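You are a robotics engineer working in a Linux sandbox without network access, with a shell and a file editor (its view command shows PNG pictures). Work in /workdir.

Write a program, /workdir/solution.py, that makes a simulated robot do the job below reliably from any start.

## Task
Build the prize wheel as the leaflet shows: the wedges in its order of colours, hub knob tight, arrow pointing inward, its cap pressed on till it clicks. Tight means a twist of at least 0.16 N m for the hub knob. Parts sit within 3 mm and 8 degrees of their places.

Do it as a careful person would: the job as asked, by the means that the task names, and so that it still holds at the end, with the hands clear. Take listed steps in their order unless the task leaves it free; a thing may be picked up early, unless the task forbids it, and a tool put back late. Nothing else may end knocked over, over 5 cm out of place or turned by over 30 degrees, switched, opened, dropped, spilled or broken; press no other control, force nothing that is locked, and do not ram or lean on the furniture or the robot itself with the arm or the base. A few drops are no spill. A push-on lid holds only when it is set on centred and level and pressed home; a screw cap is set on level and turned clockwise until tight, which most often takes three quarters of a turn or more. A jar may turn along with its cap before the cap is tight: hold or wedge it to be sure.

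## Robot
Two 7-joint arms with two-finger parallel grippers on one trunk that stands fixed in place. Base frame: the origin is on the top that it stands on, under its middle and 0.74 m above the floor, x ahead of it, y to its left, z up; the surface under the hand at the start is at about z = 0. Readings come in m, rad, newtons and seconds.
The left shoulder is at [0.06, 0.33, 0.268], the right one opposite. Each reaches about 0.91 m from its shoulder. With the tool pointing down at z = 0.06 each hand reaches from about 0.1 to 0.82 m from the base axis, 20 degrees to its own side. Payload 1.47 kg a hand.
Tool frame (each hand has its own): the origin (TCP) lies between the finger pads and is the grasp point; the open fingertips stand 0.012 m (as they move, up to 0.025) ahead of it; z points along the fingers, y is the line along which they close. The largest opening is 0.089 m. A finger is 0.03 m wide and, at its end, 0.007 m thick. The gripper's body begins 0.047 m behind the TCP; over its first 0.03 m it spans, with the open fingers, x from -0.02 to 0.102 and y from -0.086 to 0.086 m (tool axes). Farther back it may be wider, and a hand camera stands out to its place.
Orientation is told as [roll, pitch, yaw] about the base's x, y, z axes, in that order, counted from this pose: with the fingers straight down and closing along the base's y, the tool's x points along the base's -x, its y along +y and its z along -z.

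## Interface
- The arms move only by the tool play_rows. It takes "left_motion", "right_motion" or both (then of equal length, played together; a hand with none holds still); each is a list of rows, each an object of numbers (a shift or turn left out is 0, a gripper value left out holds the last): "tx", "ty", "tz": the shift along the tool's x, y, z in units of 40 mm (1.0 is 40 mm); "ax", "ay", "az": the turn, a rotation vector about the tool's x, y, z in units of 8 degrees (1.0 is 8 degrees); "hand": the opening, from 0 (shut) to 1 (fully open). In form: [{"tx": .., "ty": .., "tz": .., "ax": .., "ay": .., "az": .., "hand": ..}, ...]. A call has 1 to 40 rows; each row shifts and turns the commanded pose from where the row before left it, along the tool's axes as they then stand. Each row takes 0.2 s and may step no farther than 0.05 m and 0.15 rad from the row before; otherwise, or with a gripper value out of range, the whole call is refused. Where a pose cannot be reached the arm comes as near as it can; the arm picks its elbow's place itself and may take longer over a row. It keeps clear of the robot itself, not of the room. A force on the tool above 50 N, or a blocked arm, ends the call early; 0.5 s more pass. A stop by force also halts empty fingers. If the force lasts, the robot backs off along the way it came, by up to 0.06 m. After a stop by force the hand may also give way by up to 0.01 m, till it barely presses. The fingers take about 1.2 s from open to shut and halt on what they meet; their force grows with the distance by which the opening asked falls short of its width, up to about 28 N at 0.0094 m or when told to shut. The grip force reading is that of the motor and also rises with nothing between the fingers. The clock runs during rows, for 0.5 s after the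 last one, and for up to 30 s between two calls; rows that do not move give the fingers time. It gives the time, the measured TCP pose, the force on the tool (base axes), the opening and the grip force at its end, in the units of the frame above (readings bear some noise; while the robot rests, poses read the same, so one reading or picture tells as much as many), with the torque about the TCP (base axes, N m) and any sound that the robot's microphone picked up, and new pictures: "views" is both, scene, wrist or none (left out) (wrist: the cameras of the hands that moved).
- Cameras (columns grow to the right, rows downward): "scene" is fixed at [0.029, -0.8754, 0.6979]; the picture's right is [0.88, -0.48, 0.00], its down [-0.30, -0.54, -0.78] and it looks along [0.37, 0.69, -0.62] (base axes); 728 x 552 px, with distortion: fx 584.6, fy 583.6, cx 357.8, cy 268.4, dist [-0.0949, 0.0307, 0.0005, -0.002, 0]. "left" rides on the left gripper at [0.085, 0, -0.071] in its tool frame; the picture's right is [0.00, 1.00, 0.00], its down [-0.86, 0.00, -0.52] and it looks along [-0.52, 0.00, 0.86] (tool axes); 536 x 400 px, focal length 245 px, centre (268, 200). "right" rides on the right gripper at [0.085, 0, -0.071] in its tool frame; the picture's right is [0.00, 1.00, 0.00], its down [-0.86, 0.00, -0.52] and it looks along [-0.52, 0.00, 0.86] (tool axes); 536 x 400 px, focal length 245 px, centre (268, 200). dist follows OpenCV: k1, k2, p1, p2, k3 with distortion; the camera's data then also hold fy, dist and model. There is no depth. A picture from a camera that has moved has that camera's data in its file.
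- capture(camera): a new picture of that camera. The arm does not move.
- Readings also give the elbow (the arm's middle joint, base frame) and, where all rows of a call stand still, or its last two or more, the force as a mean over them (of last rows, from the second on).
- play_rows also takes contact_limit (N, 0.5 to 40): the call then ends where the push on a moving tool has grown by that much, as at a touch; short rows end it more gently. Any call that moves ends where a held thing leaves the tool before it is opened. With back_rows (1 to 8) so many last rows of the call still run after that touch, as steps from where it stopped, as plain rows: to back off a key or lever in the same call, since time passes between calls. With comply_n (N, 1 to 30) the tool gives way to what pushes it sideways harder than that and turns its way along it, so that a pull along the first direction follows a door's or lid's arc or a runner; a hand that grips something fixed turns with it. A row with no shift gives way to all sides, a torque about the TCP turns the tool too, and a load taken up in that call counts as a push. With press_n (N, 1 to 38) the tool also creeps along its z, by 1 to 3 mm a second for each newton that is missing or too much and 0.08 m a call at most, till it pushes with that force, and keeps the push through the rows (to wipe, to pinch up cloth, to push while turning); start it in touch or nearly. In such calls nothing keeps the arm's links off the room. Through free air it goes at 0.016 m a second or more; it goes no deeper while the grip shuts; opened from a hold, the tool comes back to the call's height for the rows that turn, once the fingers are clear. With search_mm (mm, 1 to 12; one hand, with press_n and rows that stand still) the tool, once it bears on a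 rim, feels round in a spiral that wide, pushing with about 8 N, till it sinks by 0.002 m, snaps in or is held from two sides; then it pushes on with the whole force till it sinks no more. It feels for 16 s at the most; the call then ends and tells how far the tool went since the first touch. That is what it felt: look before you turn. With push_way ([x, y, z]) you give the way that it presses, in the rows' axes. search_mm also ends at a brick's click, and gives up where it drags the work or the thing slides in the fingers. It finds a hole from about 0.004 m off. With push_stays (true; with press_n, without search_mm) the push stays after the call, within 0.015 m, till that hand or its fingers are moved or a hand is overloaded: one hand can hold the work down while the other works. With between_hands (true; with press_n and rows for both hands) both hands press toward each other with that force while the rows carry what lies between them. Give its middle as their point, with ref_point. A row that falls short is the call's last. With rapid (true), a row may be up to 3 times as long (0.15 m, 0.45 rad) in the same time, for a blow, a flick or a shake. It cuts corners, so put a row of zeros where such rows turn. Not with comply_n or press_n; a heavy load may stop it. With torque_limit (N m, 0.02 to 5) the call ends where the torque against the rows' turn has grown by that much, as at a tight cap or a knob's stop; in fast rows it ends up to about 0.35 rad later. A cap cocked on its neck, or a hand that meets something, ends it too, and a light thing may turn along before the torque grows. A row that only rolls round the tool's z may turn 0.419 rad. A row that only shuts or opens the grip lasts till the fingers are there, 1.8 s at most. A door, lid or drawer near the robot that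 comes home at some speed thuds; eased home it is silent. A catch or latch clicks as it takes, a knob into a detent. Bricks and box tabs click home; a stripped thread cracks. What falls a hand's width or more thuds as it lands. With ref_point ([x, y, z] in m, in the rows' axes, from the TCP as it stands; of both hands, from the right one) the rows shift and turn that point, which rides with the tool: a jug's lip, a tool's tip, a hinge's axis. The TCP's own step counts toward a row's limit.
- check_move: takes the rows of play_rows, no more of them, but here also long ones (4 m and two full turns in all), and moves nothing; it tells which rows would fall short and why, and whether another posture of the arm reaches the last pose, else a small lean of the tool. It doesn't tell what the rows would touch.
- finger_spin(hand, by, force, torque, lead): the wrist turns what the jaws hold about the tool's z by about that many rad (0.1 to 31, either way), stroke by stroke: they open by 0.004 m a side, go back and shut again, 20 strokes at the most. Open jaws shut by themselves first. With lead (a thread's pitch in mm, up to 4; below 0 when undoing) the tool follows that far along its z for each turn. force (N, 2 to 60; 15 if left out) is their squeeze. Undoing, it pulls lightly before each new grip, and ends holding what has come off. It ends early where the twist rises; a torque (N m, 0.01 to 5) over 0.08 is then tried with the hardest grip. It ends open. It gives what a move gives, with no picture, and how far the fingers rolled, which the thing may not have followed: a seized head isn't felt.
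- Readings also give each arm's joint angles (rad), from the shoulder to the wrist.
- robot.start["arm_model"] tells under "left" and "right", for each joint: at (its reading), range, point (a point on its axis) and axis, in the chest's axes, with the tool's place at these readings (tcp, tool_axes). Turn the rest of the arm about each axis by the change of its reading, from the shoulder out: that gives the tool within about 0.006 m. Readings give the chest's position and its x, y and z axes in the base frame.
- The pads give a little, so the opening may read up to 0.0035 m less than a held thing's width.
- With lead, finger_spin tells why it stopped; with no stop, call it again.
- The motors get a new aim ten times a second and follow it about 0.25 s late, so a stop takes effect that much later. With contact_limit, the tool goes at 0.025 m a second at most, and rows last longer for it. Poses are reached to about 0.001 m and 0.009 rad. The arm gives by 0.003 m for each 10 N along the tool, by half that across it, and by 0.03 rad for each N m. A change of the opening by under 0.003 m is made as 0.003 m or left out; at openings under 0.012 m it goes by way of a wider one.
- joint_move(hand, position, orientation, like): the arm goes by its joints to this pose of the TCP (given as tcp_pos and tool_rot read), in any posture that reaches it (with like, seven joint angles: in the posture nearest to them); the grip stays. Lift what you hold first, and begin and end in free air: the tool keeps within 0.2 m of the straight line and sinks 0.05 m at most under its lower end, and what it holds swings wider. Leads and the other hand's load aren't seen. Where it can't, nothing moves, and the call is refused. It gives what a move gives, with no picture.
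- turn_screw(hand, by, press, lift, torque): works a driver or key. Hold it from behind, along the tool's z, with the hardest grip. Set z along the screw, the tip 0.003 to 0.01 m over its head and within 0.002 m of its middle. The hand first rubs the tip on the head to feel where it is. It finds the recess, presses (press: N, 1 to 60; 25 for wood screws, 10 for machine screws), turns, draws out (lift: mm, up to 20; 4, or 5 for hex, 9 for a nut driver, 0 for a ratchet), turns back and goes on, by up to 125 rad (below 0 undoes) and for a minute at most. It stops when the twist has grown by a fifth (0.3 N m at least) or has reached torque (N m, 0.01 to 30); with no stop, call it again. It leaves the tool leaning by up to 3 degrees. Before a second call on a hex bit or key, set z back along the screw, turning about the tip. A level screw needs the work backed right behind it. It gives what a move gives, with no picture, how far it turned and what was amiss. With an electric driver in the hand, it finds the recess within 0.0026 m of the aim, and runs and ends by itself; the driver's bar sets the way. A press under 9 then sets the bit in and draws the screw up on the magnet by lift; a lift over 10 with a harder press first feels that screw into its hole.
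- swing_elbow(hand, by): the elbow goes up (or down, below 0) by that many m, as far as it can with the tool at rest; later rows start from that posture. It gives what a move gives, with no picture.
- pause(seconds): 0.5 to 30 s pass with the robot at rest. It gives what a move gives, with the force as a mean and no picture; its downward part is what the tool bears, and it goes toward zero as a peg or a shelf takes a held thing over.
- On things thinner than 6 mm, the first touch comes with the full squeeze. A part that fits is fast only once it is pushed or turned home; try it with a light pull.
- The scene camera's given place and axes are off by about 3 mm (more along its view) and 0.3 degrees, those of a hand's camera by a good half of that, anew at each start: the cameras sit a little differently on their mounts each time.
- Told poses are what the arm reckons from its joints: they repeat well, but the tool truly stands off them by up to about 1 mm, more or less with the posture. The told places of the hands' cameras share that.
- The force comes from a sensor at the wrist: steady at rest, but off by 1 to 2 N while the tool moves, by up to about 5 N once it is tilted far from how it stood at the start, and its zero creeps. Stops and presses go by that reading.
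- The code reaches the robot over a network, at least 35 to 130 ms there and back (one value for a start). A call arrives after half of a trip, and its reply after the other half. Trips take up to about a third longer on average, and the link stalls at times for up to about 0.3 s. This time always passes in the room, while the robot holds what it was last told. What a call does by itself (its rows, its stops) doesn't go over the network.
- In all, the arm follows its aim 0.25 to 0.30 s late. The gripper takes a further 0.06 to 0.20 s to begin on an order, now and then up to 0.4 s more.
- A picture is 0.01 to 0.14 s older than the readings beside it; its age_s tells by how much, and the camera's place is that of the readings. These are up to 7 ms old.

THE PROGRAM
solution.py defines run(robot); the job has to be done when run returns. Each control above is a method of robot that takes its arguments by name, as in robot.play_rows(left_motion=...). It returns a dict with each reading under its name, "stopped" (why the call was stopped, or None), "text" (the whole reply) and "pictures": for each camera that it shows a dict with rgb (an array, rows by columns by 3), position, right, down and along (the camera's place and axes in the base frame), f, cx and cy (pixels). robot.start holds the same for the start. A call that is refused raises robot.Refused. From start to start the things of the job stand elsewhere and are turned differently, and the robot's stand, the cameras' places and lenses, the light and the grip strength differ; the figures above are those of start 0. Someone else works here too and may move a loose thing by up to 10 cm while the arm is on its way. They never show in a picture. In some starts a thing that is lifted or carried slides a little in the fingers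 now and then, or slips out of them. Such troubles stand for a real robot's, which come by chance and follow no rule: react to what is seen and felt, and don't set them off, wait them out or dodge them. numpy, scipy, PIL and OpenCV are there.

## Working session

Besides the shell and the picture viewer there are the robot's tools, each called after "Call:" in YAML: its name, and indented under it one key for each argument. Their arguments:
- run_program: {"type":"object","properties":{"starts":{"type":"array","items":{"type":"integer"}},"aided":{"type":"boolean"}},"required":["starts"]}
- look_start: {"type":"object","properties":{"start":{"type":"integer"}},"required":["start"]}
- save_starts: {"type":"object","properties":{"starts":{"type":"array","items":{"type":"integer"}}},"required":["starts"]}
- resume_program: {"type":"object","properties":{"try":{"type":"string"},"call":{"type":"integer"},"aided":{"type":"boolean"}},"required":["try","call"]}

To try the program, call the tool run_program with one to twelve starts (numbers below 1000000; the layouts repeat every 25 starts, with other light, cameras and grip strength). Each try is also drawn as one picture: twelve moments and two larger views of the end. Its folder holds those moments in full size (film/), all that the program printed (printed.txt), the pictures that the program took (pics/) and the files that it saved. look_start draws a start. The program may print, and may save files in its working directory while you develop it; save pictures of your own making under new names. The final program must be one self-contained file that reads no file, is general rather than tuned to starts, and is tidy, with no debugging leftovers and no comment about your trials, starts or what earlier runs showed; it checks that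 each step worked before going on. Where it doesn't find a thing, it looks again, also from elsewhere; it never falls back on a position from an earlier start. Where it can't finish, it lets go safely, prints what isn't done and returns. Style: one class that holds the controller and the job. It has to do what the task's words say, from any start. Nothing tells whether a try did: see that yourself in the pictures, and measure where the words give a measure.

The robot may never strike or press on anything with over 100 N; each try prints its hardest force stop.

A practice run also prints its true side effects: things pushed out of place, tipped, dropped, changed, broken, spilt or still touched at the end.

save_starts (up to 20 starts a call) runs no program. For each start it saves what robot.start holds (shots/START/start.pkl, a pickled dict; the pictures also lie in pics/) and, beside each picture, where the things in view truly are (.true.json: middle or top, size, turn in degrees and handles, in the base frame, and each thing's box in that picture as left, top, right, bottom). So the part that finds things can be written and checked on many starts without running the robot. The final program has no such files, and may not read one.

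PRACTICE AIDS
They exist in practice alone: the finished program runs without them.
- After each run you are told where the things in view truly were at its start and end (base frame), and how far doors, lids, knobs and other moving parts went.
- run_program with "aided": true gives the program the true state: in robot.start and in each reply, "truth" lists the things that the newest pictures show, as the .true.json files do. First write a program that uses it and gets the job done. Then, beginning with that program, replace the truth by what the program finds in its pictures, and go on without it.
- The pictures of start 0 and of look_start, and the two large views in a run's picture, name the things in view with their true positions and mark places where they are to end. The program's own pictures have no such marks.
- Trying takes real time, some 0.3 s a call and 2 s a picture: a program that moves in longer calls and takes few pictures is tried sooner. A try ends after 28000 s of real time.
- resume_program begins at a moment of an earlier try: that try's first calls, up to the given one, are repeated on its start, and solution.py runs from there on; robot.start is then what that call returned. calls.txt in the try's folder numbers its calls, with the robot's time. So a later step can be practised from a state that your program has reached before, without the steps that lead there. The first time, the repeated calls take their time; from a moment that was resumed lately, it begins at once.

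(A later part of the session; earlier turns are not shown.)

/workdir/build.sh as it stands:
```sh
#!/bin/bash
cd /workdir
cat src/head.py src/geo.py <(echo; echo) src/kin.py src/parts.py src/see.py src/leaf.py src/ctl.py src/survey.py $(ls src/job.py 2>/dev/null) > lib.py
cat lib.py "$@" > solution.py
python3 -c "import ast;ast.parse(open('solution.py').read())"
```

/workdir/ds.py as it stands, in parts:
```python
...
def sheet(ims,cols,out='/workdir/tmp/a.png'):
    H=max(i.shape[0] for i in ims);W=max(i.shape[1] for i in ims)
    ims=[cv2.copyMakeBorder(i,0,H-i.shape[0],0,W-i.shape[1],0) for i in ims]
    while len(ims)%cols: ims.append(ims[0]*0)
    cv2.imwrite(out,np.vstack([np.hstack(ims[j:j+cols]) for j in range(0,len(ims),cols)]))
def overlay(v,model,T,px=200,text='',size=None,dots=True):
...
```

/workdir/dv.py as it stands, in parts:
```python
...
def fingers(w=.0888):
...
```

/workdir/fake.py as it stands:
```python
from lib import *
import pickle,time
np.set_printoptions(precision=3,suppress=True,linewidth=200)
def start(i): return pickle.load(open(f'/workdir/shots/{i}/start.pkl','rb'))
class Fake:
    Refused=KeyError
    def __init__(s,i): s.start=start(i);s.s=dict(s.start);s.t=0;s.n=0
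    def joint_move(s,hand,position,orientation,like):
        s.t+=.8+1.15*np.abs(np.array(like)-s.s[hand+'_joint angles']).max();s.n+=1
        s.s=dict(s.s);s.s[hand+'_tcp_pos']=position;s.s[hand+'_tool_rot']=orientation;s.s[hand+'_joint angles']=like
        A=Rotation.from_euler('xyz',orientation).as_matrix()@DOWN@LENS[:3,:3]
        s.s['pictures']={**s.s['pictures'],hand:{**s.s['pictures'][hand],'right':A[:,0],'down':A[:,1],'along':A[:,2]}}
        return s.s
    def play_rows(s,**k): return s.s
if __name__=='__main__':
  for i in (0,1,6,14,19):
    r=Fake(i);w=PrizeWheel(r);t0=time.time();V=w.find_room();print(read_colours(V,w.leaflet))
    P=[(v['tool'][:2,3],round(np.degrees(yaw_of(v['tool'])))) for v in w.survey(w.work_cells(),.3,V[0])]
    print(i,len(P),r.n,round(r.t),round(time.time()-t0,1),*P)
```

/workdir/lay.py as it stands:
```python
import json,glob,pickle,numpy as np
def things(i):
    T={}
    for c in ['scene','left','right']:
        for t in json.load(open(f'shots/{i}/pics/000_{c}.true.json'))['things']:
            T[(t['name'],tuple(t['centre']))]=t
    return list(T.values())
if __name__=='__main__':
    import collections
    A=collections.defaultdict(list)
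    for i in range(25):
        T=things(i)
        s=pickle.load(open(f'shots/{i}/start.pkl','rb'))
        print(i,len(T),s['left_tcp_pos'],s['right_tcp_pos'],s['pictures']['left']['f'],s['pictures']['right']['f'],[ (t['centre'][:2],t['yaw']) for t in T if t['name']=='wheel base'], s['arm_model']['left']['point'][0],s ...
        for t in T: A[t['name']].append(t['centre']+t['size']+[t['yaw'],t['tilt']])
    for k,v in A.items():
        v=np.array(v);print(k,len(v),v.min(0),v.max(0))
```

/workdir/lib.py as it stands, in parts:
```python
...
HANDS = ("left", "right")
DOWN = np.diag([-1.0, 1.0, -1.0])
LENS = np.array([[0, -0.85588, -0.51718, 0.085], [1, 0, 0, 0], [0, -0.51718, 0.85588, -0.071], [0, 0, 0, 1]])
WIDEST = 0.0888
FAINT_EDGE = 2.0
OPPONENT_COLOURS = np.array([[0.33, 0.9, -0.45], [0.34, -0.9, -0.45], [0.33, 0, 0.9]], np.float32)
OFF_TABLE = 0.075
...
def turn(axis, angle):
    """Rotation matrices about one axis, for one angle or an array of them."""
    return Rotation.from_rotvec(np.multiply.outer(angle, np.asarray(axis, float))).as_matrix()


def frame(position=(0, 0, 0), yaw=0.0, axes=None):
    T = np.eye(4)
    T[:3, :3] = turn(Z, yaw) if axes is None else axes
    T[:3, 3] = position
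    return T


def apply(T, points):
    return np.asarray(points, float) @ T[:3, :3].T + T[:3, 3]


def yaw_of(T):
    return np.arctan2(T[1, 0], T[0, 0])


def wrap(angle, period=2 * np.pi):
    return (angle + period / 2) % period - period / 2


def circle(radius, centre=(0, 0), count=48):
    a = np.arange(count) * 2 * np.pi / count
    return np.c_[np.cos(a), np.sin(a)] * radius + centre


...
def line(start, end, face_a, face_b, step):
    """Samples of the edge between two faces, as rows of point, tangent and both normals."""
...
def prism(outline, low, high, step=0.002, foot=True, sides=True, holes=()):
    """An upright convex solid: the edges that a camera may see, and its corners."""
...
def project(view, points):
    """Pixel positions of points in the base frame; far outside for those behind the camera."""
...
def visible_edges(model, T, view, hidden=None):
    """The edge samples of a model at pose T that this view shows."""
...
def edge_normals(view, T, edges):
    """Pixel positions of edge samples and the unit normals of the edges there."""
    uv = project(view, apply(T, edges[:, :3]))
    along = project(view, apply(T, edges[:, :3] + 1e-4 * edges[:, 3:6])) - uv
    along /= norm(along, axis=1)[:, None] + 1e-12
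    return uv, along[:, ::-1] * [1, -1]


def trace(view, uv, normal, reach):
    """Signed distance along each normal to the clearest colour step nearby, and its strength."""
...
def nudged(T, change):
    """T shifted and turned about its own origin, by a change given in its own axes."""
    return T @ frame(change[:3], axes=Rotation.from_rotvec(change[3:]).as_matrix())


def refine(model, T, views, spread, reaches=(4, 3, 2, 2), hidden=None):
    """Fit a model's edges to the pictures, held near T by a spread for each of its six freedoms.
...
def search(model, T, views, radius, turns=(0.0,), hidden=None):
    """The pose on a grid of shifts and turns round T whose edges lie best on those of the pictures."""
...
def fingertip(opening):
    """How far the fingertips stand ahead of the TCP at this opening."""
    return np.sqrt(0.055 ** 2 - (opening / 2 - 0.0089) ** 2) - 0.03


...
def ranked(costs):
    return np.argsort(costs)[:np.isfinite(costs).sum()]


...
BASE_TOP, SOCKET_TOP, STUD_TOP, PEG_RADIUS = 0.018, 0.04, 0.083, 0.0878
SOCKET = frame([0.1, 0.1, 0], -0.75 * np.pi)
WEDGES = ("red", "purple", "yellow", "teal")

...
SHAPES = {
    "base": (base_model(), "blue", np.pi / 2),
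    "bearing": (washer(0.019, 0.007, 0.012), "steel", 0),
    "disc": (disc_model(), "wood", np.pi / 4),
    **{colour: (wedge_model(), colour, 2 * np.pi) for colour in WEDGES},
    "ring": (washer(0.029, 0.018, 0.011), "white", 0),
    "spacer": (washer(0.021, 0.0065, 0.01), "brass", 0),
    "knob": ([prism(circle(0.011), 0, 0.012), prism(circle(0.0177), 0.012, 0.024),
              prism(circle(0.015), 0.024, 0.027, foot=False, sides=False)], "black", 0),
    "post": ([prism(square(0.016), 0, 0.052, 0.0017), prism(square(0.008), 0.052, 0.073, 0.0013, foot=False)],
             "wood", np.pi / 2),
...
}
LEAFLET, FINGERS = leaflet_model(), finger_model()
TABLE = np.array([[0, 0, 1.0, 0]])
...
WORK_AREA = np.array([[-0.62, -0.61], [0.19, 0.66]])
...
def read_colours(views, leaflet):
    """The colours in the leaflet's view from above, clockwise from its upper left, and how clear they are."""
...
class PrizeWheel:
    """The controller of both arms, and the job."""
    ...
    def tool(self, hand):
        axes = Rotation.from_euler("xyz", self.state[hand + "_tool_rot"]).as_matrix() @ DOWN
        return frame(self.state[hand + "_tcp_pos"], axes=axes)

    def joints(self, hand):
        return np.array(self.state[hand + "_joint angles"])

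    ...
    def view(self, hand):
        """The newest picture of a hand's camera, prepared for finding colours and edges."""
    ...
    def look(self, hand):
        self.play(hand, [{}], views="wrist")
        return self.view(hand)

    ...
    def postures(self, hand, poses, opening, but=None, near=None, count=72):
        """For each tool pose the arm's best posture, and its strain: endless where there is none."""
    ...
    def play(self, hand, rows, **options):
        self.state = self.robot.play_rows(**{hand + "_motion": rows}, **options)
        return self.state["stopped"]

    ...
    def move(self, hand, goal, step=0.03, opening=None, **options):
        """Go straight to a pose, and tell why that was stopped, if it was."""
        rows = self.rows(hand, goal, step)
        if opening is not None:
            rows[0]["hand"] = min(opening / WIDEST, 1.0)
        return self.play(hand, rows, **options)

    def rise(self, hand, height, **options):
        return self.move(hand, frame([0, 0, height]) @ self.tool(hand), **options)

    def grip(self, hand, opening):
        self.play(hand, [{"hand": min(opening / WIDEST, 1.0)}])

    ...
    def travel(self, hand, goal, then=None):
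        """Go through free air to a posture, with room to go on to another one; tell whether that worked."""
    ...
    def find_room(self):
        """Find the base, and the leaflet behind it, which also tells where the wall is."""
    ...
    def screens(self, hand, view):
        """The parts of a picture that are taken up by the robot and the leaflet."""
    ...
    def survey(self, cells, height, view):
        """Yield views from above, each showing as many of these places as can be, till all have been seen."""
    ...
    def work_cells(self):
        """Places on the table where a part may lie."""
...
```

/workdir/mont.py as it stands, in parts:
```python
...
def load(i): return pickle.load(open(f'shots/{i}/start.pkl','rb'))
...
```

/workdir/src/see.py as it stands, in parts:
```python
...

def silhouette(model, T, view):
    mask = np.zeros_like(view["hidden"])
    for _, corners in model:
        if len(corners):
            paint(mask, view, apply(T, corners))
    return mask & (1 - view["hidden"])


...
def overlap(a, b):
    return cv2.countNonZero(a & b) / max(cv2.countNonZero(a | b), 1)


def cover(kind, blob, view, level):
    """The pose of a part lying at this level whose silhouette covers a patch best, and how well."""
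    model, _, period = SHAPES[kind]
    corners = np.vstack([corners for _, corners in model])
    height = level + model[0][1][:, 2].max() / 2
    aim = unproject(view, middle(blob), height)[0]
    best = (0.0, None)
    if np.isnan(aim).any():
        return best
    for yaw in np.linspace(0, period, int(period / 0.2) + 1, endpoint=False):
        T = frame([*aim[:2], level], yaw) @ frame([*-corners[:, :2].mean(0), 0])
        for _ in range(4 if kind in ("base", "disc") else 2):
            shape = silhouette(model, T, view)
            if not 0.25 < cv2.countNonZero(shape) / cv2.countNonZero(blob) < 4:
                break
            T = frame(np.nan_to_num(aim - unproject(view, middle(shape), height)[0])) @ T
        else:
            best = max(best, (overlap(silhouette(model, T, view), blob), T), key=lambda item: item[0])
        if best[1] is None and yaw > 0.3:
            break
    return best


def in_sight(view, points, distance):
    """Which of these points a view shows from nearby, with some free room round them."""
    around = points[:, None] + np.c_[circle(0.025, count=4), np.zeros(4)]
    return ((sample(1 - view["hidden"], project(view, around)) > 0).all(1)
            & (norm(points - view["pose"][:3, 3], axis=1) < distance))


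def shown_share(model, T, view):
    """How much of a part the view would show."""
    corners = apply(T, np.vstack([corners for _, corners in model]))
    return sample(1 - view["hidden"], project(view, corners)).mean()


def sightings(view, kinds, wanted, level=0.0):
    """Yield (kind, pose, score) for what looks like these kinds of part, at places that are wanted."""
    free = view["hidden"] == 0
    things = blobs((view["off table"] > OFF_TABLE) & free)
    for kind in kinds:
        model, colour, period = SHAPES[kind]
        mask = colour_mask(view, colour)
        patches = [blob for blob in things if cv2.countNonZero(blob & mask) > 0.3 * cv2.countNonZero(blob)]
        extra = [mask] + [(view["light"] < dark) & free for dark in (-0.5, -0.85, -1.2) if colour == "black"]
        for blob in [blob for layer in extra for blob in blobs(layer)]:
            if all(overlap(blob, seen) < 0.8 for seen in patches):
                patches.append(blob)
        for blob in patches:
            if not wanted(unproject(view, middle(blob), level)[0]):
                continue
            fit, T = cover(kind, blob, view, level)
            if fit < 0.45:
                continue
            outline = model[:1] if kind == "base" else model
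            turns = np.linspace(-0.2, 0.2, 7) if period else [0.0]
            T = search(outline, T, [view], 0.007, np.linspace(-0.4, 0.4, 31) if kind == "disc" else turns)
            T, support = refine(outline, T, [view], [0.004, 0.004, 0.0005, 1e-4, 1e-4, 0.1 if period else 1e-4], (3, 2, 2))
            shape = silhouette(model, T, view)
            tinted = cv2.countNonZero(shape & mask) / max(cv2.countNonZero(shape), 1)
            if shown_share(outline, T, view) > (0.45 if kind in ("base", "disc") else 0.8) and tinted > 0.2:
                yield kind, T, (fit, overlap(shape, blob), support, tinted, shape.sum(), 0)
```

View /workdir/tmp/a.png

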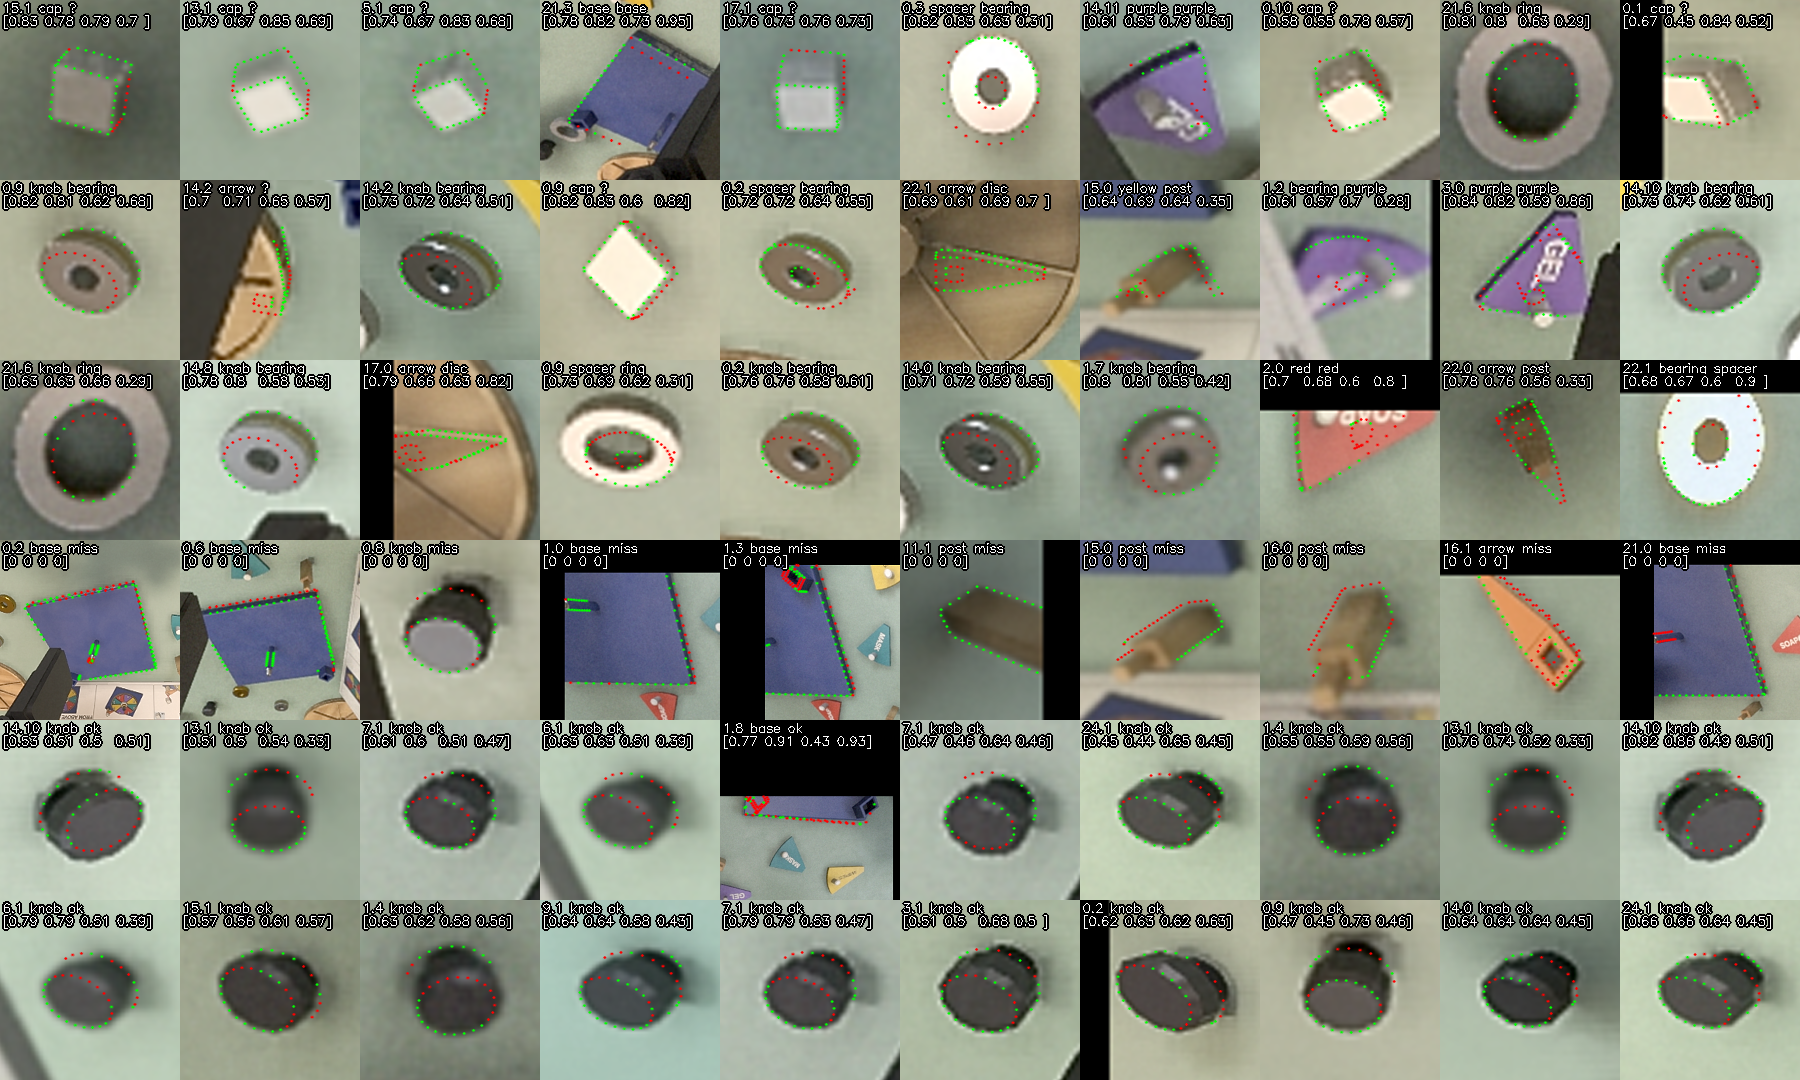

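```bash
cd /workdir && cat >> ds.py <<'E'
def vec(T): return np.r_[T[:3,3],Rotation.from_matrix(T[:3,:3]).as_rotvec()]*1e3
def dimfit(build,d0,sets,free=(1,1,0,0,0,0),iters=(3,2,2,2),prior=.2):
    """sets: [(T,views)] sharing dimensions"""
    keys=list(d0);d=np.array([d0[k] for k in keys],float);free=np.array(free,float);Ts=[T for T,_ in sets];n=len(sets)
    B=lambda d:build(**{k:x*1e-3 for k,x in zip(keys,d)})
    flat=lambda M: np.vstack([e for e,_ in M])
    for reach in iters:
        M=B(d);A=flat(M);Ms=[flat(B(d+u*1e-4)) for u in np.eye(len(d))]
        k=0;Mi=[]
        for e,c in M: Mi.append((np.c_[e,np.arange(k,k+len(e))],c));k+=len(e)
        rows=[]
        for j,(T,(_,views)) in enumerate(zip(Ts,sets)):
          for v in views:
            e=visible_edges(Mi,T,v)
            if len(e)==0: continue
            idx=e[:,12].astype(int);uv,nn=edge_normals(v,T,e);o,s=trace(v,uv,nn,reach);J=np.zeros((len(e),6*n+len(d)))
            J[:,6*j:6*j+6]=np.transpose([((project(v,apply(nudged(T,u*1e-5),e[:,:3]))-uv)*nn).sum(1)/1e-2*(f>0) for u,f in zip(np.eye(6),free)])
            J[:,6*n:]=np.transpose([((project(v,apply(T,m[idx,:3]))-uv)*nn).sum(1)/1e-4 if len(m)==len(A) else uv[:,0]*0 for m in Ms])
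            rows.append(np.c_[J,o,s])
        rows=np.vstack(rows);J,o,s=rows[:,:-2],rows[:,-2],rows[:,-1];st=np.zeros(J.shape[1])
        for sc in np.array([1,.6,.4,.3,.25])*reach:
            w=np.clip((s-2)/6,0,1)/(1+((o-J@st)/sc)**2)**2
            st=np.linalg.solve((J.T*w)@J+np.diag(np.r_[[1e-3,1e-3,.2,1e-3,1e-3,1e-4]*n,[prior]*len(d)]),(J.T*w)@o)
        Ts=[nudged(T,st[6*j:6*j+6]*1e-3) for j,T in enumerate(Ts)];d=d+st[6*n:]
    r=o-J@st
    print({k:round(float(x),2) for k,x in zip(keys,d)},'sup',np.mean((abs(r)<.9)&(s>2)).round(2),'rms',np.sqrt((w*r*r).sum()/w.sum()).round(2))
    return B(d),Ts
E
cat > t6.py <<'E'
from ds import *
DS=pickle.load(open('tmp/ds.pkl','rb'));ims=[]
L4=pickle.load(open('runs/004_start19/log.pkl','rb'))
class R: start=L4[0]
w=PrizeWheel(R)
def V(i,h='right'): w.state=L4[i];return w.view(h)
sets=[(frame([.192,-.156,0]),[V(53),V(54)])]
for i,(L,Vs,tr) in DS.items():
    if 'knob' in dict(tr):
        T=dict(tr)['knob'];sets+=[(T,[v]) for v in Vs if in_sight(v,T[None,:3,3],.6)[0]]
def knob(rs,r,z0,z1,rt,h):
    head=prism(circle(r),z0,z1);top=prism(circle(rt),z1,h,foot=False,sides=False)
    return [prism(circle(rs),0,z0),(np.vstack([head[0],top[0]]),np.vstack([head[1],top[1]]))]
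M,Ts=dimfit(knob,dict(rs=12,r=17.7,z0=14,z1=24,rt=15.5,h=27),sets,iters=(3,2,2,2,1.5,1.5))
sheet([overlay(v,M,T,300) for T,(_,vs) in list(zip(Ts,sets))[:17] for v in vs],6)
E
python3 t6.py
```

```text
{'rs': 11.79, 'r': 17.52, 'z0': 13.59, 'z1': 23.38, 'rt': 17.59, 'h': 23.31} sup 0.83 rms 0.16
```

View /workdir/tmp/a.png

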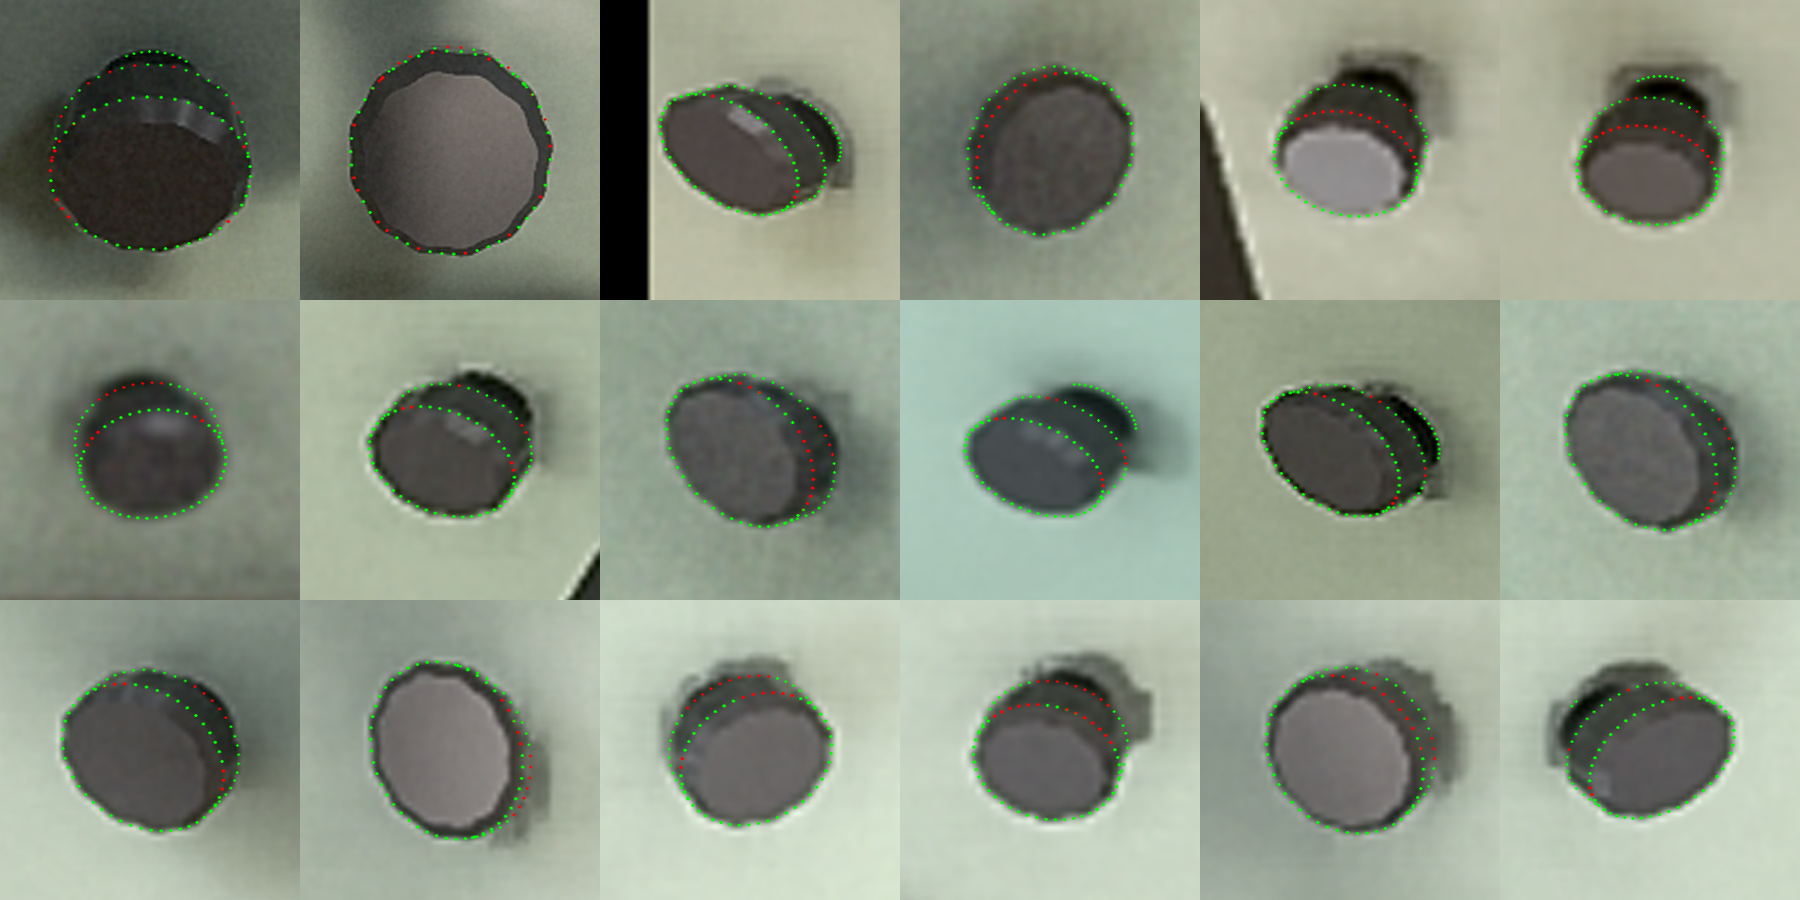

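```bash
cd /workdir && python3 - <<'E'
s=open('src/parts.py').read()
a=s.index('    "knob": (');b=s.index('    "post": (')
s=s[:a]+'    "knob": ([prism(circle(0.012), 0, 0.0135), prism(circle(0.0175), 0.0135, 0.0237)], "black", 0),\n'+s[b:]
s=s.replace('LEAFLET, FINGERS =','''
# For each kind of part: its width between the fingers, how high the fingertips stand, and the turn between grips.
GRIPS = {
    "bearing": (0.038, 0.0025, 0), "disc": (0.034, 0.0145, 0), **dict.fromkeys(WEDGES, (0.012, 0.01, 0)),
    "ring": (0.058, 0.0022, 0), "spacer": (0.042, 0.0022, 0), "knob": (0.035, 0.012, 0),
    "post": (0.016, 0.032, np.pi / 2), "arrow": (0.02, 0.0022, np.pi), "cap": (0.02, 0.004, np.pi / 2),
}
LEAFLET, FINGERS =''')
s=s.replace('WEDGES = (','POCKET_FLOOR = 0.005\nWEDGES = (')
open('src/parts.py','w').write(s)
s=open('src/see.py').read()
s=s.replace("yield kind, T, (fit, overlap(shape, blob), support, tinted, shape.sum(), 0)","yield kind, T, support * overlap(shape, blob) ** 0.5")
s=s.replace('''    corners = np.vstack([corners for _, corners in model])
    height''','''    corners = corners_of(model)
    height''').replace("apply(T, np.vstack([corners for _, corners in model]))","apply(T, corners_of(model))")
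s=s.replace('def silhouette(','''def corners_of(model):
    return np.vstack([corners for _, corners in model])


def placed(model, T):
    """A model moved to a pose, to be fitted as one with others."""
    return [(np.c_[apply(T, edges[:, :3]), (edges[:, 3:].reshape(-1, 3) @ T[:3, :3].T).reshape(-1, 9)],
             apply(T, corners)) for edges, corners in model]


def silhouette(''')
open('src/see.py','w').write(s)
s=open('src/head.py').read().replace('WIDEST = 0.0888\n','WIDEST = 0.0888\nCARRY_HEIGHT = 0.095\n');open('src/head.py','w').write(s)
E
cat > src/job.py <<'E'
    def on_table(self, point):
        local = apply(inv(self.leaflet), point)[:2]
        return (local > WORK_AREA[0]).all() and (local < WORK_AREA[1]).all()

    def loose(self, kind):
        """The loose parts of a kind, the surest first."""
        return sorted((part for part in self.parts if part["kind"] == kind and not part["built"]),
                      key=lambda part: -part["score"])

    def built(self, kind):
        return next((part for part in self.parts if part["kind"] == kind and part["built"]), None)

    def note(self, view, kinds=tuple(GRIPS)):
        """Bring the list of loose parts up to date with a view."""
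        for part in list(self.parts):
            model = SHAPES[part["kind"]][0]
            if not part["built"] and shown_share(model, part["pose"], view) == 1:
                shape = silhouette(model, part["pose"], view) > 0
                if np.mean((view["off table"][shape] > OFF_TABLE) | (view["light"][shape] < -0.8)) < 0.15:
                    self.parts.remove(part)
        for kind, T, score in sightings(view, kinds, self.on_table):
            new = {"kind": kind, "pose": T, "score": score, "built": False}
            rivals = [part for part in self.parts if inside(new, part) or inside(part, new)]
            if score > 0.45 and all(not part["built"] and score > part["score"] for part in rivals):
                self.parts = [part for part in self.parts if not any(part is rival for rival in rivals)] + [new]

    def find_base(self, views):
        """The base's pose, with the socket in the right corner, if these views show that clearly."""
        found = [(score, T) for view in views for _, T, score in sightings(view, ["base"], self.on_table)]
        if not found:
            return None
        model, T = SHAPES["base"][0], max(found, key=lambda item: item[0])[1]
        T = refine(model[:1], T, views, [0.005, 0.005, 0.0005, 1e-4, 1e-4, 0.03])[0]
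        corners = [T @ frame(yaw=k * np.pi / 2) for k in range(4)]
        votes = np.zeros((4, len(views)))
        for k, j in np.ndindex(votes.shape):
            if in_sight(views[j], apply(corners[k], SOCKET[None, :3, 3]), 0.6)[0]:
                votes[k, j] = refine(model[1:2], corners[k], [views[j]], [0.002, 0.002] + [1e-4] * 4, (3, 2))[1]
        print("socket votes", votes.round(2).tolist())  #D
        second, first = np.sort(votes.max(1))[-2:]
        return corners[int(votes.max(1).argmax())] if first > max(0.55, second + 0.15) else None

    def take_stock(self):
        """Look the table over till the leaflet is read and every part is found."""
        views = self.find_room()
        for hand, view in zip(HANDS, views):
            view["hidden"] |= self.screens(hand, view)
            self.note(view, tuple(SHAPES))
        further = self.survey(self.work_cells(), 0.3, views[0])
        while not all(sum(part["score"] > 0.62 for part in self.loose(kind)) >= 1 + (kind in WEDGES) for kind in SHAPES):
            view = next(further, None)
            if view is None:
                break
            views.append(view)
            self.note(view, tuple(SHAPES))
        self.colours, clear = read_colours(views, self.leaflet)
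        base = self.find_base(views)
        print("stock", len(views), self.colours, clear, [(p["kind"], p["pose"][:2, 3].round(3).tolist(), round(float(p["score"]), 2)) for p in self.parts])  #D
        self.parts = [part for part in self.parts if part["kind"] != "base"]
        self.parts.append({"kind": "base", "pose": base, "built": True})

    # Where each part belongs

    def seats(self, kind):
        """The poses in which the next part of a kind would sit right, and from how high it has to slide in."""
        base = self.built("base")["pose"]
        if kind in WEDGES:
            pocket = sum(part["kind"] in WEDGES and part["built"] for part in self.parts)
            seat = self.built("disc")["pose"] @ frame(yaw=-pocket * np.pi / 4) @ frame([PEG_RADIUS, 0, POCKET_FLOOR])
            return seat[None], 0.012 - POCKET_FLOOR
        post = self.built("post")["pose"] if self.built("post") else None
        anchor, level, mouth, ways = {
            "bearing": (base, BASE_TOP, STUD_TOP, 16), "disc": (base, 0.03, STUD_TOP, 8),
            "ring": (base, 0.042, STUD_TOP, 16), "spacer": (base, 0.06, STUD_TOP, 16),
            "knob": (base, 0.07, STUD_TOP, 16), "post": (base @ SOCKET, BASE_TOP, SOCKET_TOP, 4),
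            "arrow": (post, 0.052, 0.073, 1), "cap": (post, 0.062, 0.073, 4)}[kind]
        return np.array([anchor @ frame([0, 0, level], 2 * np.pi * k / ways) for k in range(ways)]), mouth - level

    def grasps(self, kind, lean):
        """Poses of the tool, in a part's frame, that grip it with this lean about the closing line."""
        width, height, period = GRIPS[kind]
        offset = 0.007 * np.clip(lean / 0.2, -1, 1)
        grasp = (frame([0, 0, height + (0.015 - abs(offset)) * np.sin(abs(lean))], axes=DOWN @ turn(Y, -lean))
                 @ frame([-offset, 0, -fingertip(width)]))
        return np.array([frame(yaw=yaw) @ grasp for yaw in np.arange(0, 6.28, period or np.pi / 8)])

    def plans(self, part, seats):
        """Ways to take a part to one of these seats, the easiest first: (hand, grasp, posture, seat, posture)."""
        kind, found = part["kind"], []
        width = GRIPS[kind][0]
        for leans in ((0,), (-0.2, 0.2, -0.4, 0.35), (-0.6, -0.75)):
            for hand in HANDS:
                for lean in leans:
                    grasps = self.grasps(kind, lean)
                    picks, costs = self.postures(hand, part["pose"] @ grasps, width + 0.02, but=part)
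                    usable = ranked(costs)
                    if not len(usable):
                        continue
                    goals = seats[None] @ grasps[usable, None]
                    distinct, back = np.unique(goals.reshape(-1, 16).round(6) + 0.0, axis=0, return_inverse=True)
                    places, more = self.postures(hand, distinct.reshape(-1, 4, 4), width + 0.008, but=part)
                    back = back.reshape(len(usable), -1)
                    for k, options in zip(usable, back):
                        total = (costs[k] + more[options] + 8 * lean ** 2 + 2 * abs(lean)
                                 + 0.15 * np.abs(places[options] - picks[k]).max(1)
                                 + 0.1 * np.abs(self.joints(hand) - picks[k]).max())
                        best = int(total.argmin())
                        if np.isfinite(total[best]):
                            found.append((total[best], hand, grasps[k], picks[k], best, places[options[best]]))
            found.sort(key=lambda plan: plan[0])
            if found and found[0][0] < 2.5:
                break
        return found

    def above(self, hand, T, q, height, opening):
        """The posture next to this one with the tool raised from pose T, if there is one."""
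        found, costs = self.postures(hand, (frame([0, 0, height]) @ T)[None], opening, near=q, count=180)
        return found[0] if np.isfinite(costs[0]) else None

    # Handling one part

    def settle(self, hand, goal, within=0.0003):
        """Step to a pose till the readings agree with it."""
        for _ in range(4):
            error = inv(self.tool(hand)) @ goal
            if norm((goal - self.tool(hand))[:2, 3]) < within and Rotation.from_matrix(error[:3, :3]).magnitude() < 0.006:
                break
            self.move(hand, goal)
        print("   settle", _, ((self.tool(hand) - goal)[:3, 3] * 1e3).round(2))  #D

    def pick(self, part, hand, grasp, posture):
        """Take a part up; gives its pose in the tool's frame, or None."""
        kind = part["kind"]
        model, _, period = SHAPES[kind]
        width, height, _ = GRIPS[kind]
        top = corners_of(model)[:, 2].max()
        lift = max(CARRY_HEIGHT - height - part["pose"][2, 3], top - height + 0.03)
        high = self.above(hand, part["pose"] @ grasp, posture, lift, self.opening(hand))
        if high is None or not self.travel(hand, high, posture):
            return None
        first = self.look(hand)
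        seen = [(score, T) for _, T, score in sightings(first, [kind], lambda point: norm(point - part["pose"][:3, 3]) < 0.12)
                if norm(T[:3, 3] - part["pose"][:3, 3]) < 0.02]
        print("   seen", [(round(s, 2), ((T - part["pose"])[:3, 3] * 1e3).round(1)) for s, T in seen])  #D
        if not seen:
            return None
        T = max(seen, key=lambda item: item[0])[1]
        T = T @ frame(yaw=yaw_of(part["pose"]) - yaw_of(T) + (wrap(yaw_of(T) - yaw_of(part["pose"]), period) if period else 0))
        opening = min(width + 0.024, WIDEST)
        self.move(hand, frame([0, 0, top - height + 0.008]) @ T @ grasp, step=0.02, opening=opening)
        if self.move(hand, T @ grasp, step=0.005, contact_limit=5):
            print("   stopped", self.state["stopped"])  #D
            self.rise(hand, lift)
            return None
        second = self.look(hand)
        T, support = refine(model, T, [first, second], [0.003, 0.003, 0.001, 1e-4, 1e-4, 0.05 if period else 1e-4], (6, 4, 3, 2))
        print("   at grasp", round(support, 2), vec(T), vec(inv(T @ grasp) @ self.tool(hand)))  #D
        self.settle(hand, T @ grasp, 0.0008)
        self.grip(hand, 0)
        print("   width", self.opening(hand), self.state[hand + "_grasp_force"], self.state[hand + "_force"])  #D
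        held = inv(self.tool(hand)) @ T
        self.parts = [other for other in self.parts if other is not part]
        self.load[hand] = apply(held, corners_of(model)[::4])
        self.rise(hand, CARRY_HEIGHT - T[2, 3], step=0.02)
        return held

    def in_hand(self, kind, held, view):
        """Where the part really sits in the fingers."""
        model, _, period = SHAPES[kind]
        T, support = refine(model, view["tool"] @ held, [view], [0.002, 0.002, 0.0003, 0.002, 0.002, 0.03 if period else 1e-4], (6, 4, 3, 2))
        free, more = refine(model, view["tool"] @ held, [view], [0.003, 0.003, 0.003, 0.05, 0.05, 0.05 if period else 1e-4], (6, 4, 3, 2, 2))
        print("   in hand", round(support, 2), vec(inv(view["tool"] @ held) @ T), round(more, 2), vec(inv(view["tool"] @ held) @ free))  #D
        show(view, model, T, kind)  #D
        return inv(view["tool"]) @ (free if kind in WEDGES + ("disc",) else T)

    def sight_work(self, view, hidden=None):
        """Bring the poses of all that is built up to date with a view."""
        base, disc = self.built("base"), self.built("disc")
        work = sorted((part for part in self.parts if part["built"]), key=lambda part: part["pose"][2, 3])
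        turning = [part for part in work if part["kind"] in WEDGES + ("disc",)]
        for parts, anchor, spread in ((work, base, [0.003, 0.003, 0.001, 0.002, 0.002, 0.01]),
                                      (turning, disc, [0.0005, 0.0005, 0.0005, 0.002, 0.002, 0.05])):
            if not parts:
                continue
            model = [solid for part in work for solid in placed(SHAPES[part["kind"]][0], inv(anchor["pose"]) @ part["pose"])]
            owners = [part for part in work for _ in SHAPES[part["kind"]][0]]
            model = [(edges if any(owner is part for part in parts) else edges[:0], corners) for owner, (edges, corners) in zip(owners, model)]
            model = model[:2] + model[4:] + model[2:4] if not self.built("knob") else model
            T = anchor["pose"]
            if anchor is disc:
                T = search(model, T, [view], 0.0001, np.linspace(-0.39, 0.39, 53), hidden)
            T, support = refine(model, T, [view], spread, (5, 3, 2, 2), hidden)
            change = T @ inv(anchor["pose"])
            print("   work", anchor["kind"], round(support, 2), vec(inv(anchor["pose"]) @ T))  #D
            show(view, model, T, anchor["kind"], hidden)  #D
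            for part in parts:
                part["pose"] = change @ part["pose"]

    def place(self, kind, hand, held, way, posture):
        """Carry a part to its seat and lower it in."""
        seats, depth = self.seats(kind)
        model = SHAPES[kind][0]
        lift = max(CARRY_HEIGHT - seats[way][2, 3], depth + 0.02)
        high = self.above(hand, seats[way] @ inv(held), posture, lift, self.opening(hand))
        if high is None or not self.travel(hand, high, posture):
            return False
        for hover in (depth + 0.003, depth + 0.0015):
            view = self.look(hand)
            held = self.in_hand(kind, held, view)
            if kind != "disc":
                self.sight_work(view, silhouette(model, view["tool"] @ held, view))
            seat = self.seats(kind)[0][way]
            self.move(hand, frame([0, 0, hover]) @ seat @ inv(held), step=0.015)
        self.settle(hand, frame([0, 0, hover]) @ seat @ inv(held))
        short = lambda: (self.tool(hand) @ held)[2, 3] - seat[2, 3]
        for attempt in range(3):
            stopped = self.rise(hand, -short() - 0.004, step=0.003, contact_limit=4)
            print("   lower", round(short() * 1e3, 1), vec(inv(seat) @ self.tool(hand) @ held), self.state[hand + "_force"], self.state[hand + "_torque"], (stopped or "")[:60], sounds(self.state))  #D
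            if short() < 0.002 or kind in WEDGES or (kind in ("knob", "cap") and short() < depth - 0.0015):
                break
            self.play(hand, [{}] * 3, press_n=6, search_mm=4, push_way=(-Z @ self.tool(hand)[:3, :3]).tolist())
            print("   search", round(short() * 1e3, 1), vec(inv(seat) @ self.tool(hand) @ held), self.state[hand + "_force"], words(self.state))  #D
        if kind == "knob":
            for _ in range(3):
                self.state = self.robot.finger_spin(hand=hand, by=25, force=25, torque=0.22, lead=1.25)
                print("   spin", round(short() * 1e3, 1), self.opening(hand), words(self.state))  #D
        if kind == "cap":
            self.play(hand, [{}] * 8, press_n=25)
            print("   press", round(short() * 1e3, 1), self.state[hand + "_force"], words(self.state))  #D
        self.grip(hand, GRIPS[kind][0] + 0.012)
        self.load[hand] = ()
        self.rise(hand, max(0.04, CARRY_HEIGHT + 0.01 - seat[2, 3] - GRIPS[kind][1]), step=0.015, opening=GRIPS[kind][0] + 0.012)
        self.grip(hand, WIDEST)
        if kind == "disc":
            seat = self.built("base")["pose"] @ frame([0, 0, 0.03], 0.75 * np.pi)
        if kind == "post":
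            seat = self.seats(kind)[0][0]
        view = self.look(hand)
        self.sight_work(view, silhouette(model, seat, view))
        T, support = refine(model, seat, [view], [0.003, 0.003, 0.003, 0.05, 0.05, 0.05], (5, 3, 2, 2))
        print("   result", round(support, 2), vec(inv(seat) @ T))  #D
        show(view, model, T, "result")  #D
        self.parts.append({"kind": kind, "pose": seat, "built": True})
        return True

    def fit(self, kind):
        part = self.loose(kind)[0]
        for cost, hand, grasp, pick, way, place in self.plans(part, self.seats(kind)[0])[:4]:
            print(f"t={self.state['t']}", kind, hand, round(cost, 2), pick.round(2), place.round(2), "lean", round(np.arcsin(grasp[2, 0]), 2))  #D
            held = self.pick(part, hand, grasp, pick)
            if held is not None:
                return self.place(kind, hand, held, way, place)

    def build(self):
        self.take_stock()
        for kind in ["bearing", "disc", *self.colours, "ring", "spacer", "knob", "post", "arrow", "cap"]:
            if not self.fit(kind):
                return


E
cat >> src/see.py <<'E'
def inside(part, another):
    """Whether the middle of one part lies within another's outline."""
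    point = apply(inv(another["pose"]) @ part["pose"], SHAPES[part["kind"]][0][0][1].mean(0))
    outline = cv2.convexHull(SHAPES[another["kind"]][0][0][1][:, :2].astype(np.float32))
    return cv2.pointPolygonTest(outline, (float(point[0]), float(point[1])), True) > -0.008


E
cat > dev_job.py <<'E'
import pickle,time,traceback
SHOWN=[];LOG=[]
def vec(T): return (np.r_[T[:3,3],Rotation.from_matrix(T[:3,:3]).as_rotvec()]*1e3).round(1)
def words(r): return [l for l in r['text'].split('\n') if not l.startswith(('t:','left_','right_','chest'))]
def sounds(r): return [l for l in r['text'].split('\n') if 'sound' in l or 'click' in l]
def show(v,model,T,text,hidden=None,px=300):
    e=visible_edges(model,T,v,hidden)
    if len(e)==0: return
    uv,n=edge_normals(v,T,e);c=(uv.min(0)+uv.max(0))/2;size=int(np.ptp(uv,axis=0).max()*1.15+40);sc=px/size
    M=np.array([[sc,0,px/2-c[0]*sc],[0,sc,px/2-c[1]*sc]])
    im=cv2.warpAffine((255*(v['rgb'][:,:,::-1]/255.)**.75).astype(np.uint8),M,(px,px),flags=cv2.INTER_CUBIC)
    o,s=trace(v,uv,n,2)
    for p,oo,ss in zip(uv,o,s):
        q=M@[*p,1];cv2.circle(im,(int(q[0]*16),int(q[1]*16)),10,(0,255,0) if abs(oo)<.9 and ss>FAINT_EDGE else (0,0,255),-1,cv2.LINE_AA,4)
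    text=f'{len(SHOWN)} c{len(LOG)-1} {text}';cv2.putText(im,text,(2,14),0,.5,(0,0,0),3);cv2.putText(im,text,(2,14),0,.5,(255,255,255),1)
    SHOWN.append(cv2.imencode('.jpg',im,[1,92])[1])
def spy(robot):
    class R:
        start=robot.start;Refused=robot.Refused
        def __getattr__(s,name):
            def call(**k):
                try: r=getattr(robot,name)(**k)
                except robot.Refused as e:
                    LOG.append((name,k,None));print('REFUSED',name,k.get('hand'),np.round(k.get('position',[0]),3),np.round(k.get('like',[0]),2),e);raise
                LOG.append((name,k,r))
                if r.get('stopped') and 'contact_limit' not in k: print('STOPPED',len(LOG)-1,name,r['stopped'][:200])
                return r
            return call
    return R()
def run(robot):
    import sys,io
    np.set_printoptions(precision=3,suppress=True,linewidth=200)
    LOG.append(('start',{},robot.start));w=PrizeWheel(spy(robot));t0=time.time();out=sys.stdout;sys.stdout=open('out.txt','w')
    try: w.build()
    except Exception: traceback.print_exc(file=sys.stdout);traceback.print_exc(file=out)
    finally:
        sys.stdout.close();sys.stdout=out
        print('wall',round(time.time()-t0),'cpu',round(time.process_time()),'built',sum(p['built'] for p in w.parts),open('out.txt').read()[-300:] if sum(p['built'] for p in w.parts)<17 else '')
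        pickle.dump(LOG,open('log.pkl','wb'));pickle.dump(SHOWN,open('shown.pkl','wb'))
E
cat > sh.py <<'E'
import sys,pickle,cv2,numpy as np,glob
run=glob.glob('/workdir/runs/'+sys.argv[1]+'*')[0];S=pickle.load(open(run+'/shown.pkl','rb'));cols=int(sys.argv[2]);idx=[]
for a in sys.argv[3:]:
    idx+=list(range(len(S)))[slice(*[int(x) if x else None for x in a.split(':')])] if ':' in a else [int(a)]
ims=[cv2.imdecode(S[i],1) for i in idx]
while len(ims)%cols: ims.append(ims[0]*0)
cv2.imwrite('/workdir/tmp/a.png',np.vstack([np.hstack(ims[j:j+cols]) for j in range(0,len(ims),cols)]));print(len(S))
E
./build.sh dev_job.py
cat > t7.py <<'E'
from ds import *
import lib
DS=pickle.load(open('tmp/ds.pkl','rb'))
for i,(L,V,tr) in DS.items():
    w=PrizeWheel(Fake(i));w.leaflet=L;b=dict(tr)['base'];T=w.find_base(V[:4]);print(i,None if T is None else vec(inv(b)@T))
E
python3 t7.py
```

```text
socket votes [[0.06, 0.13, 0.25, 0.0], [0.0, 0.07, 0.05, 0.0], [0.0, 0.13, 0.11, 0.0], [0.96, 0.89, 0.0, 0.9]]
0 [-0.595 -0.022 -0.717 -0.003  0.001 -1.656]
socket votes [[0.09, 0.0, 0.0, 0.08], [0.0, 0.0, 0.0, 0.0], [0.0, 0.03, 0.04, 0.0], [0.0, 0.0, 0.0, 0.0]]
1 None
socket votes [[0.13, 0.17], [0.18, 0.1], [0.73, 0.69], [0.26, 0.14]]
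2 [-0.993  0.94  -1.284  0.     0.    -6.721]
socket votes [[0.19, 0.12], [0.22, 0.0], [0.16, 0.0], [0.75, 0.86]]
3 [-0.32  -0.213 -0.164  0.     0.001  0.895]
socket votes [[0.05, 0.07], [0.0, 0.0], [0.0, 0.0], [0.0, 0.72]]
4 [-0.115 -1.41  -0.853 -0.001 -0.005 -1.889]
socket votes [[0.13, 0.2], [0.18, 0.12], [0.71, 0.73], [0.18, 0.11]]
5 [-0.467  0.544 -0.792 -0.001 -0.006  2.113]
socket votes [[0.0, 0.13], [0.0, 0.16], [0.0, 0.13], [0.0, 0.63]]
6 [ 0.297  2.61  -0.255  0.    -0.001  3.035]
socket votes [[0.18, 0.08], [0.19, 0.24], [0.18, 0.13], [0.86, 0.75]]
7 [  1.04    0.028  -0.084  -0.003   0.001 -10.794]
socket votes [[0.06, 0.11], [0.11, 0.16], [0.0, 0.18], [0.91, 0.76]]
8 [-0.506 -0.091  0.853 -0.001  0.006  0.976]
socket votes [[0.05, 0.07], [0.0, 0.0], [0.0, 0.0], [0.92, 0.77]]
9 [ 1.648  0.296 -0.287 -0.001  0.     8.756]
socket votes [[0.17, 0.05], [0.0, 0.11], [0.0, 0.15], [0.93, 0.8]]
10 [-0.183 -0.19  -0.037  0.002 -0.001  0.98 ]
socket votes [[0.18, 0.06], [0.24, 0.04], [0.16, 0.05], [0.83, 0.77]]
11 [-1.044  0.021 -0.801  0.    -0.002  6.631]
socket votes [[0.06, 0.22], [0.0, 0.0], [0.0, 0.12], [0.96, 0.68]]
12 [ 2.498  0.476 -0.054 -0.002  0.002  2.941]
socket votes [[0.18, 0.0], [0.15, 0.0], [0.16, 0.0], [0.74, 0.0]]
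13 [-0.049  1.842 -0.058 -0.001 -0.002 -3.559]
socket votes [[0.11, 0.09, 0.11, 0.0], [0.11, 0.0, 0.11, 0.0], [0.0, 0.18, 0.2, 0.0], [0.0, 0.96, 0.69, 0.0]]
14 [ 2.042 -0.097 -0.321  0.001  0.004 -5.12 ]
socket votes [[0.08, 0.14], [0.0, 0.0], [0.0, 0.0], [0.0, 0.6]]
15 [ 0.23   0.714  0.205  0.001  0.001 -1.983]
socket votes [[0.11, 0.11], [0.0, 0.14], [0.0, 0.18], [0.79, 0.66]]
16 [-0.29   2.209  0.722  0.003  0.004  6.13 ]
socket votes [[0.13, 0.1], [0.0, 0.0], [0.0, 0.0], [0.8, 0.86]]
17 [-1.226 -2.08   0.221 -0.001 -0.003  3.981]
socket votes [[0.12, 0.11], [0.83, 0.83], [0.0, 0.21], [0.0, 0.18]]
18 [ 0.343 -0.47   0.031  0.    -0.002 -5.756]
socket votes [[0.06, 0.15], [0.11, 0.18], [0.14, 0.14], [0.8, 0.77]]
19 [ 0.939  1.462 -0.767 -0.001 -0.002 -6.01 ]
socket votes [[0.09, 0.1], [0.0, 0.0], [0.0, 0.0], [0.96, 0.75]]
20 [ 1.822  0.732  0.281 -0.001  0.004  0.855]
socket votes [[0.09, 0.13, 0.0, 0.0], [0.0, 0.0, 0.04, 0.11], [0.0, 0.0, 0.84, 0.0], [0.0, 0.22, 0.23, 0.0]]
21 [-0.239  0.513 -0.249 -0.    -0.002 -2.209]
socket votes [[0.23, 0.13], [0.11, 0.0], [0.15, 0.13], [0.76, 0.78]]
22 [-1.996  0.403 -0.863  0.    -0.005 -7.34 ]
socket votes [[0.08, 0.17], [0.0, 0.07], [0.0, 0.1], [0.98, 0.74]]
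23 [ 0.675  2.243  0.196 -0.002  0.006  9.253]
socket votes [[0.13, 0.05], [0.11, 0.0], [0.17, 0.0], [0.91, 0.86]]
24 [ 0.902  0.555 -0.401 -0.     0.009  1.915]
```

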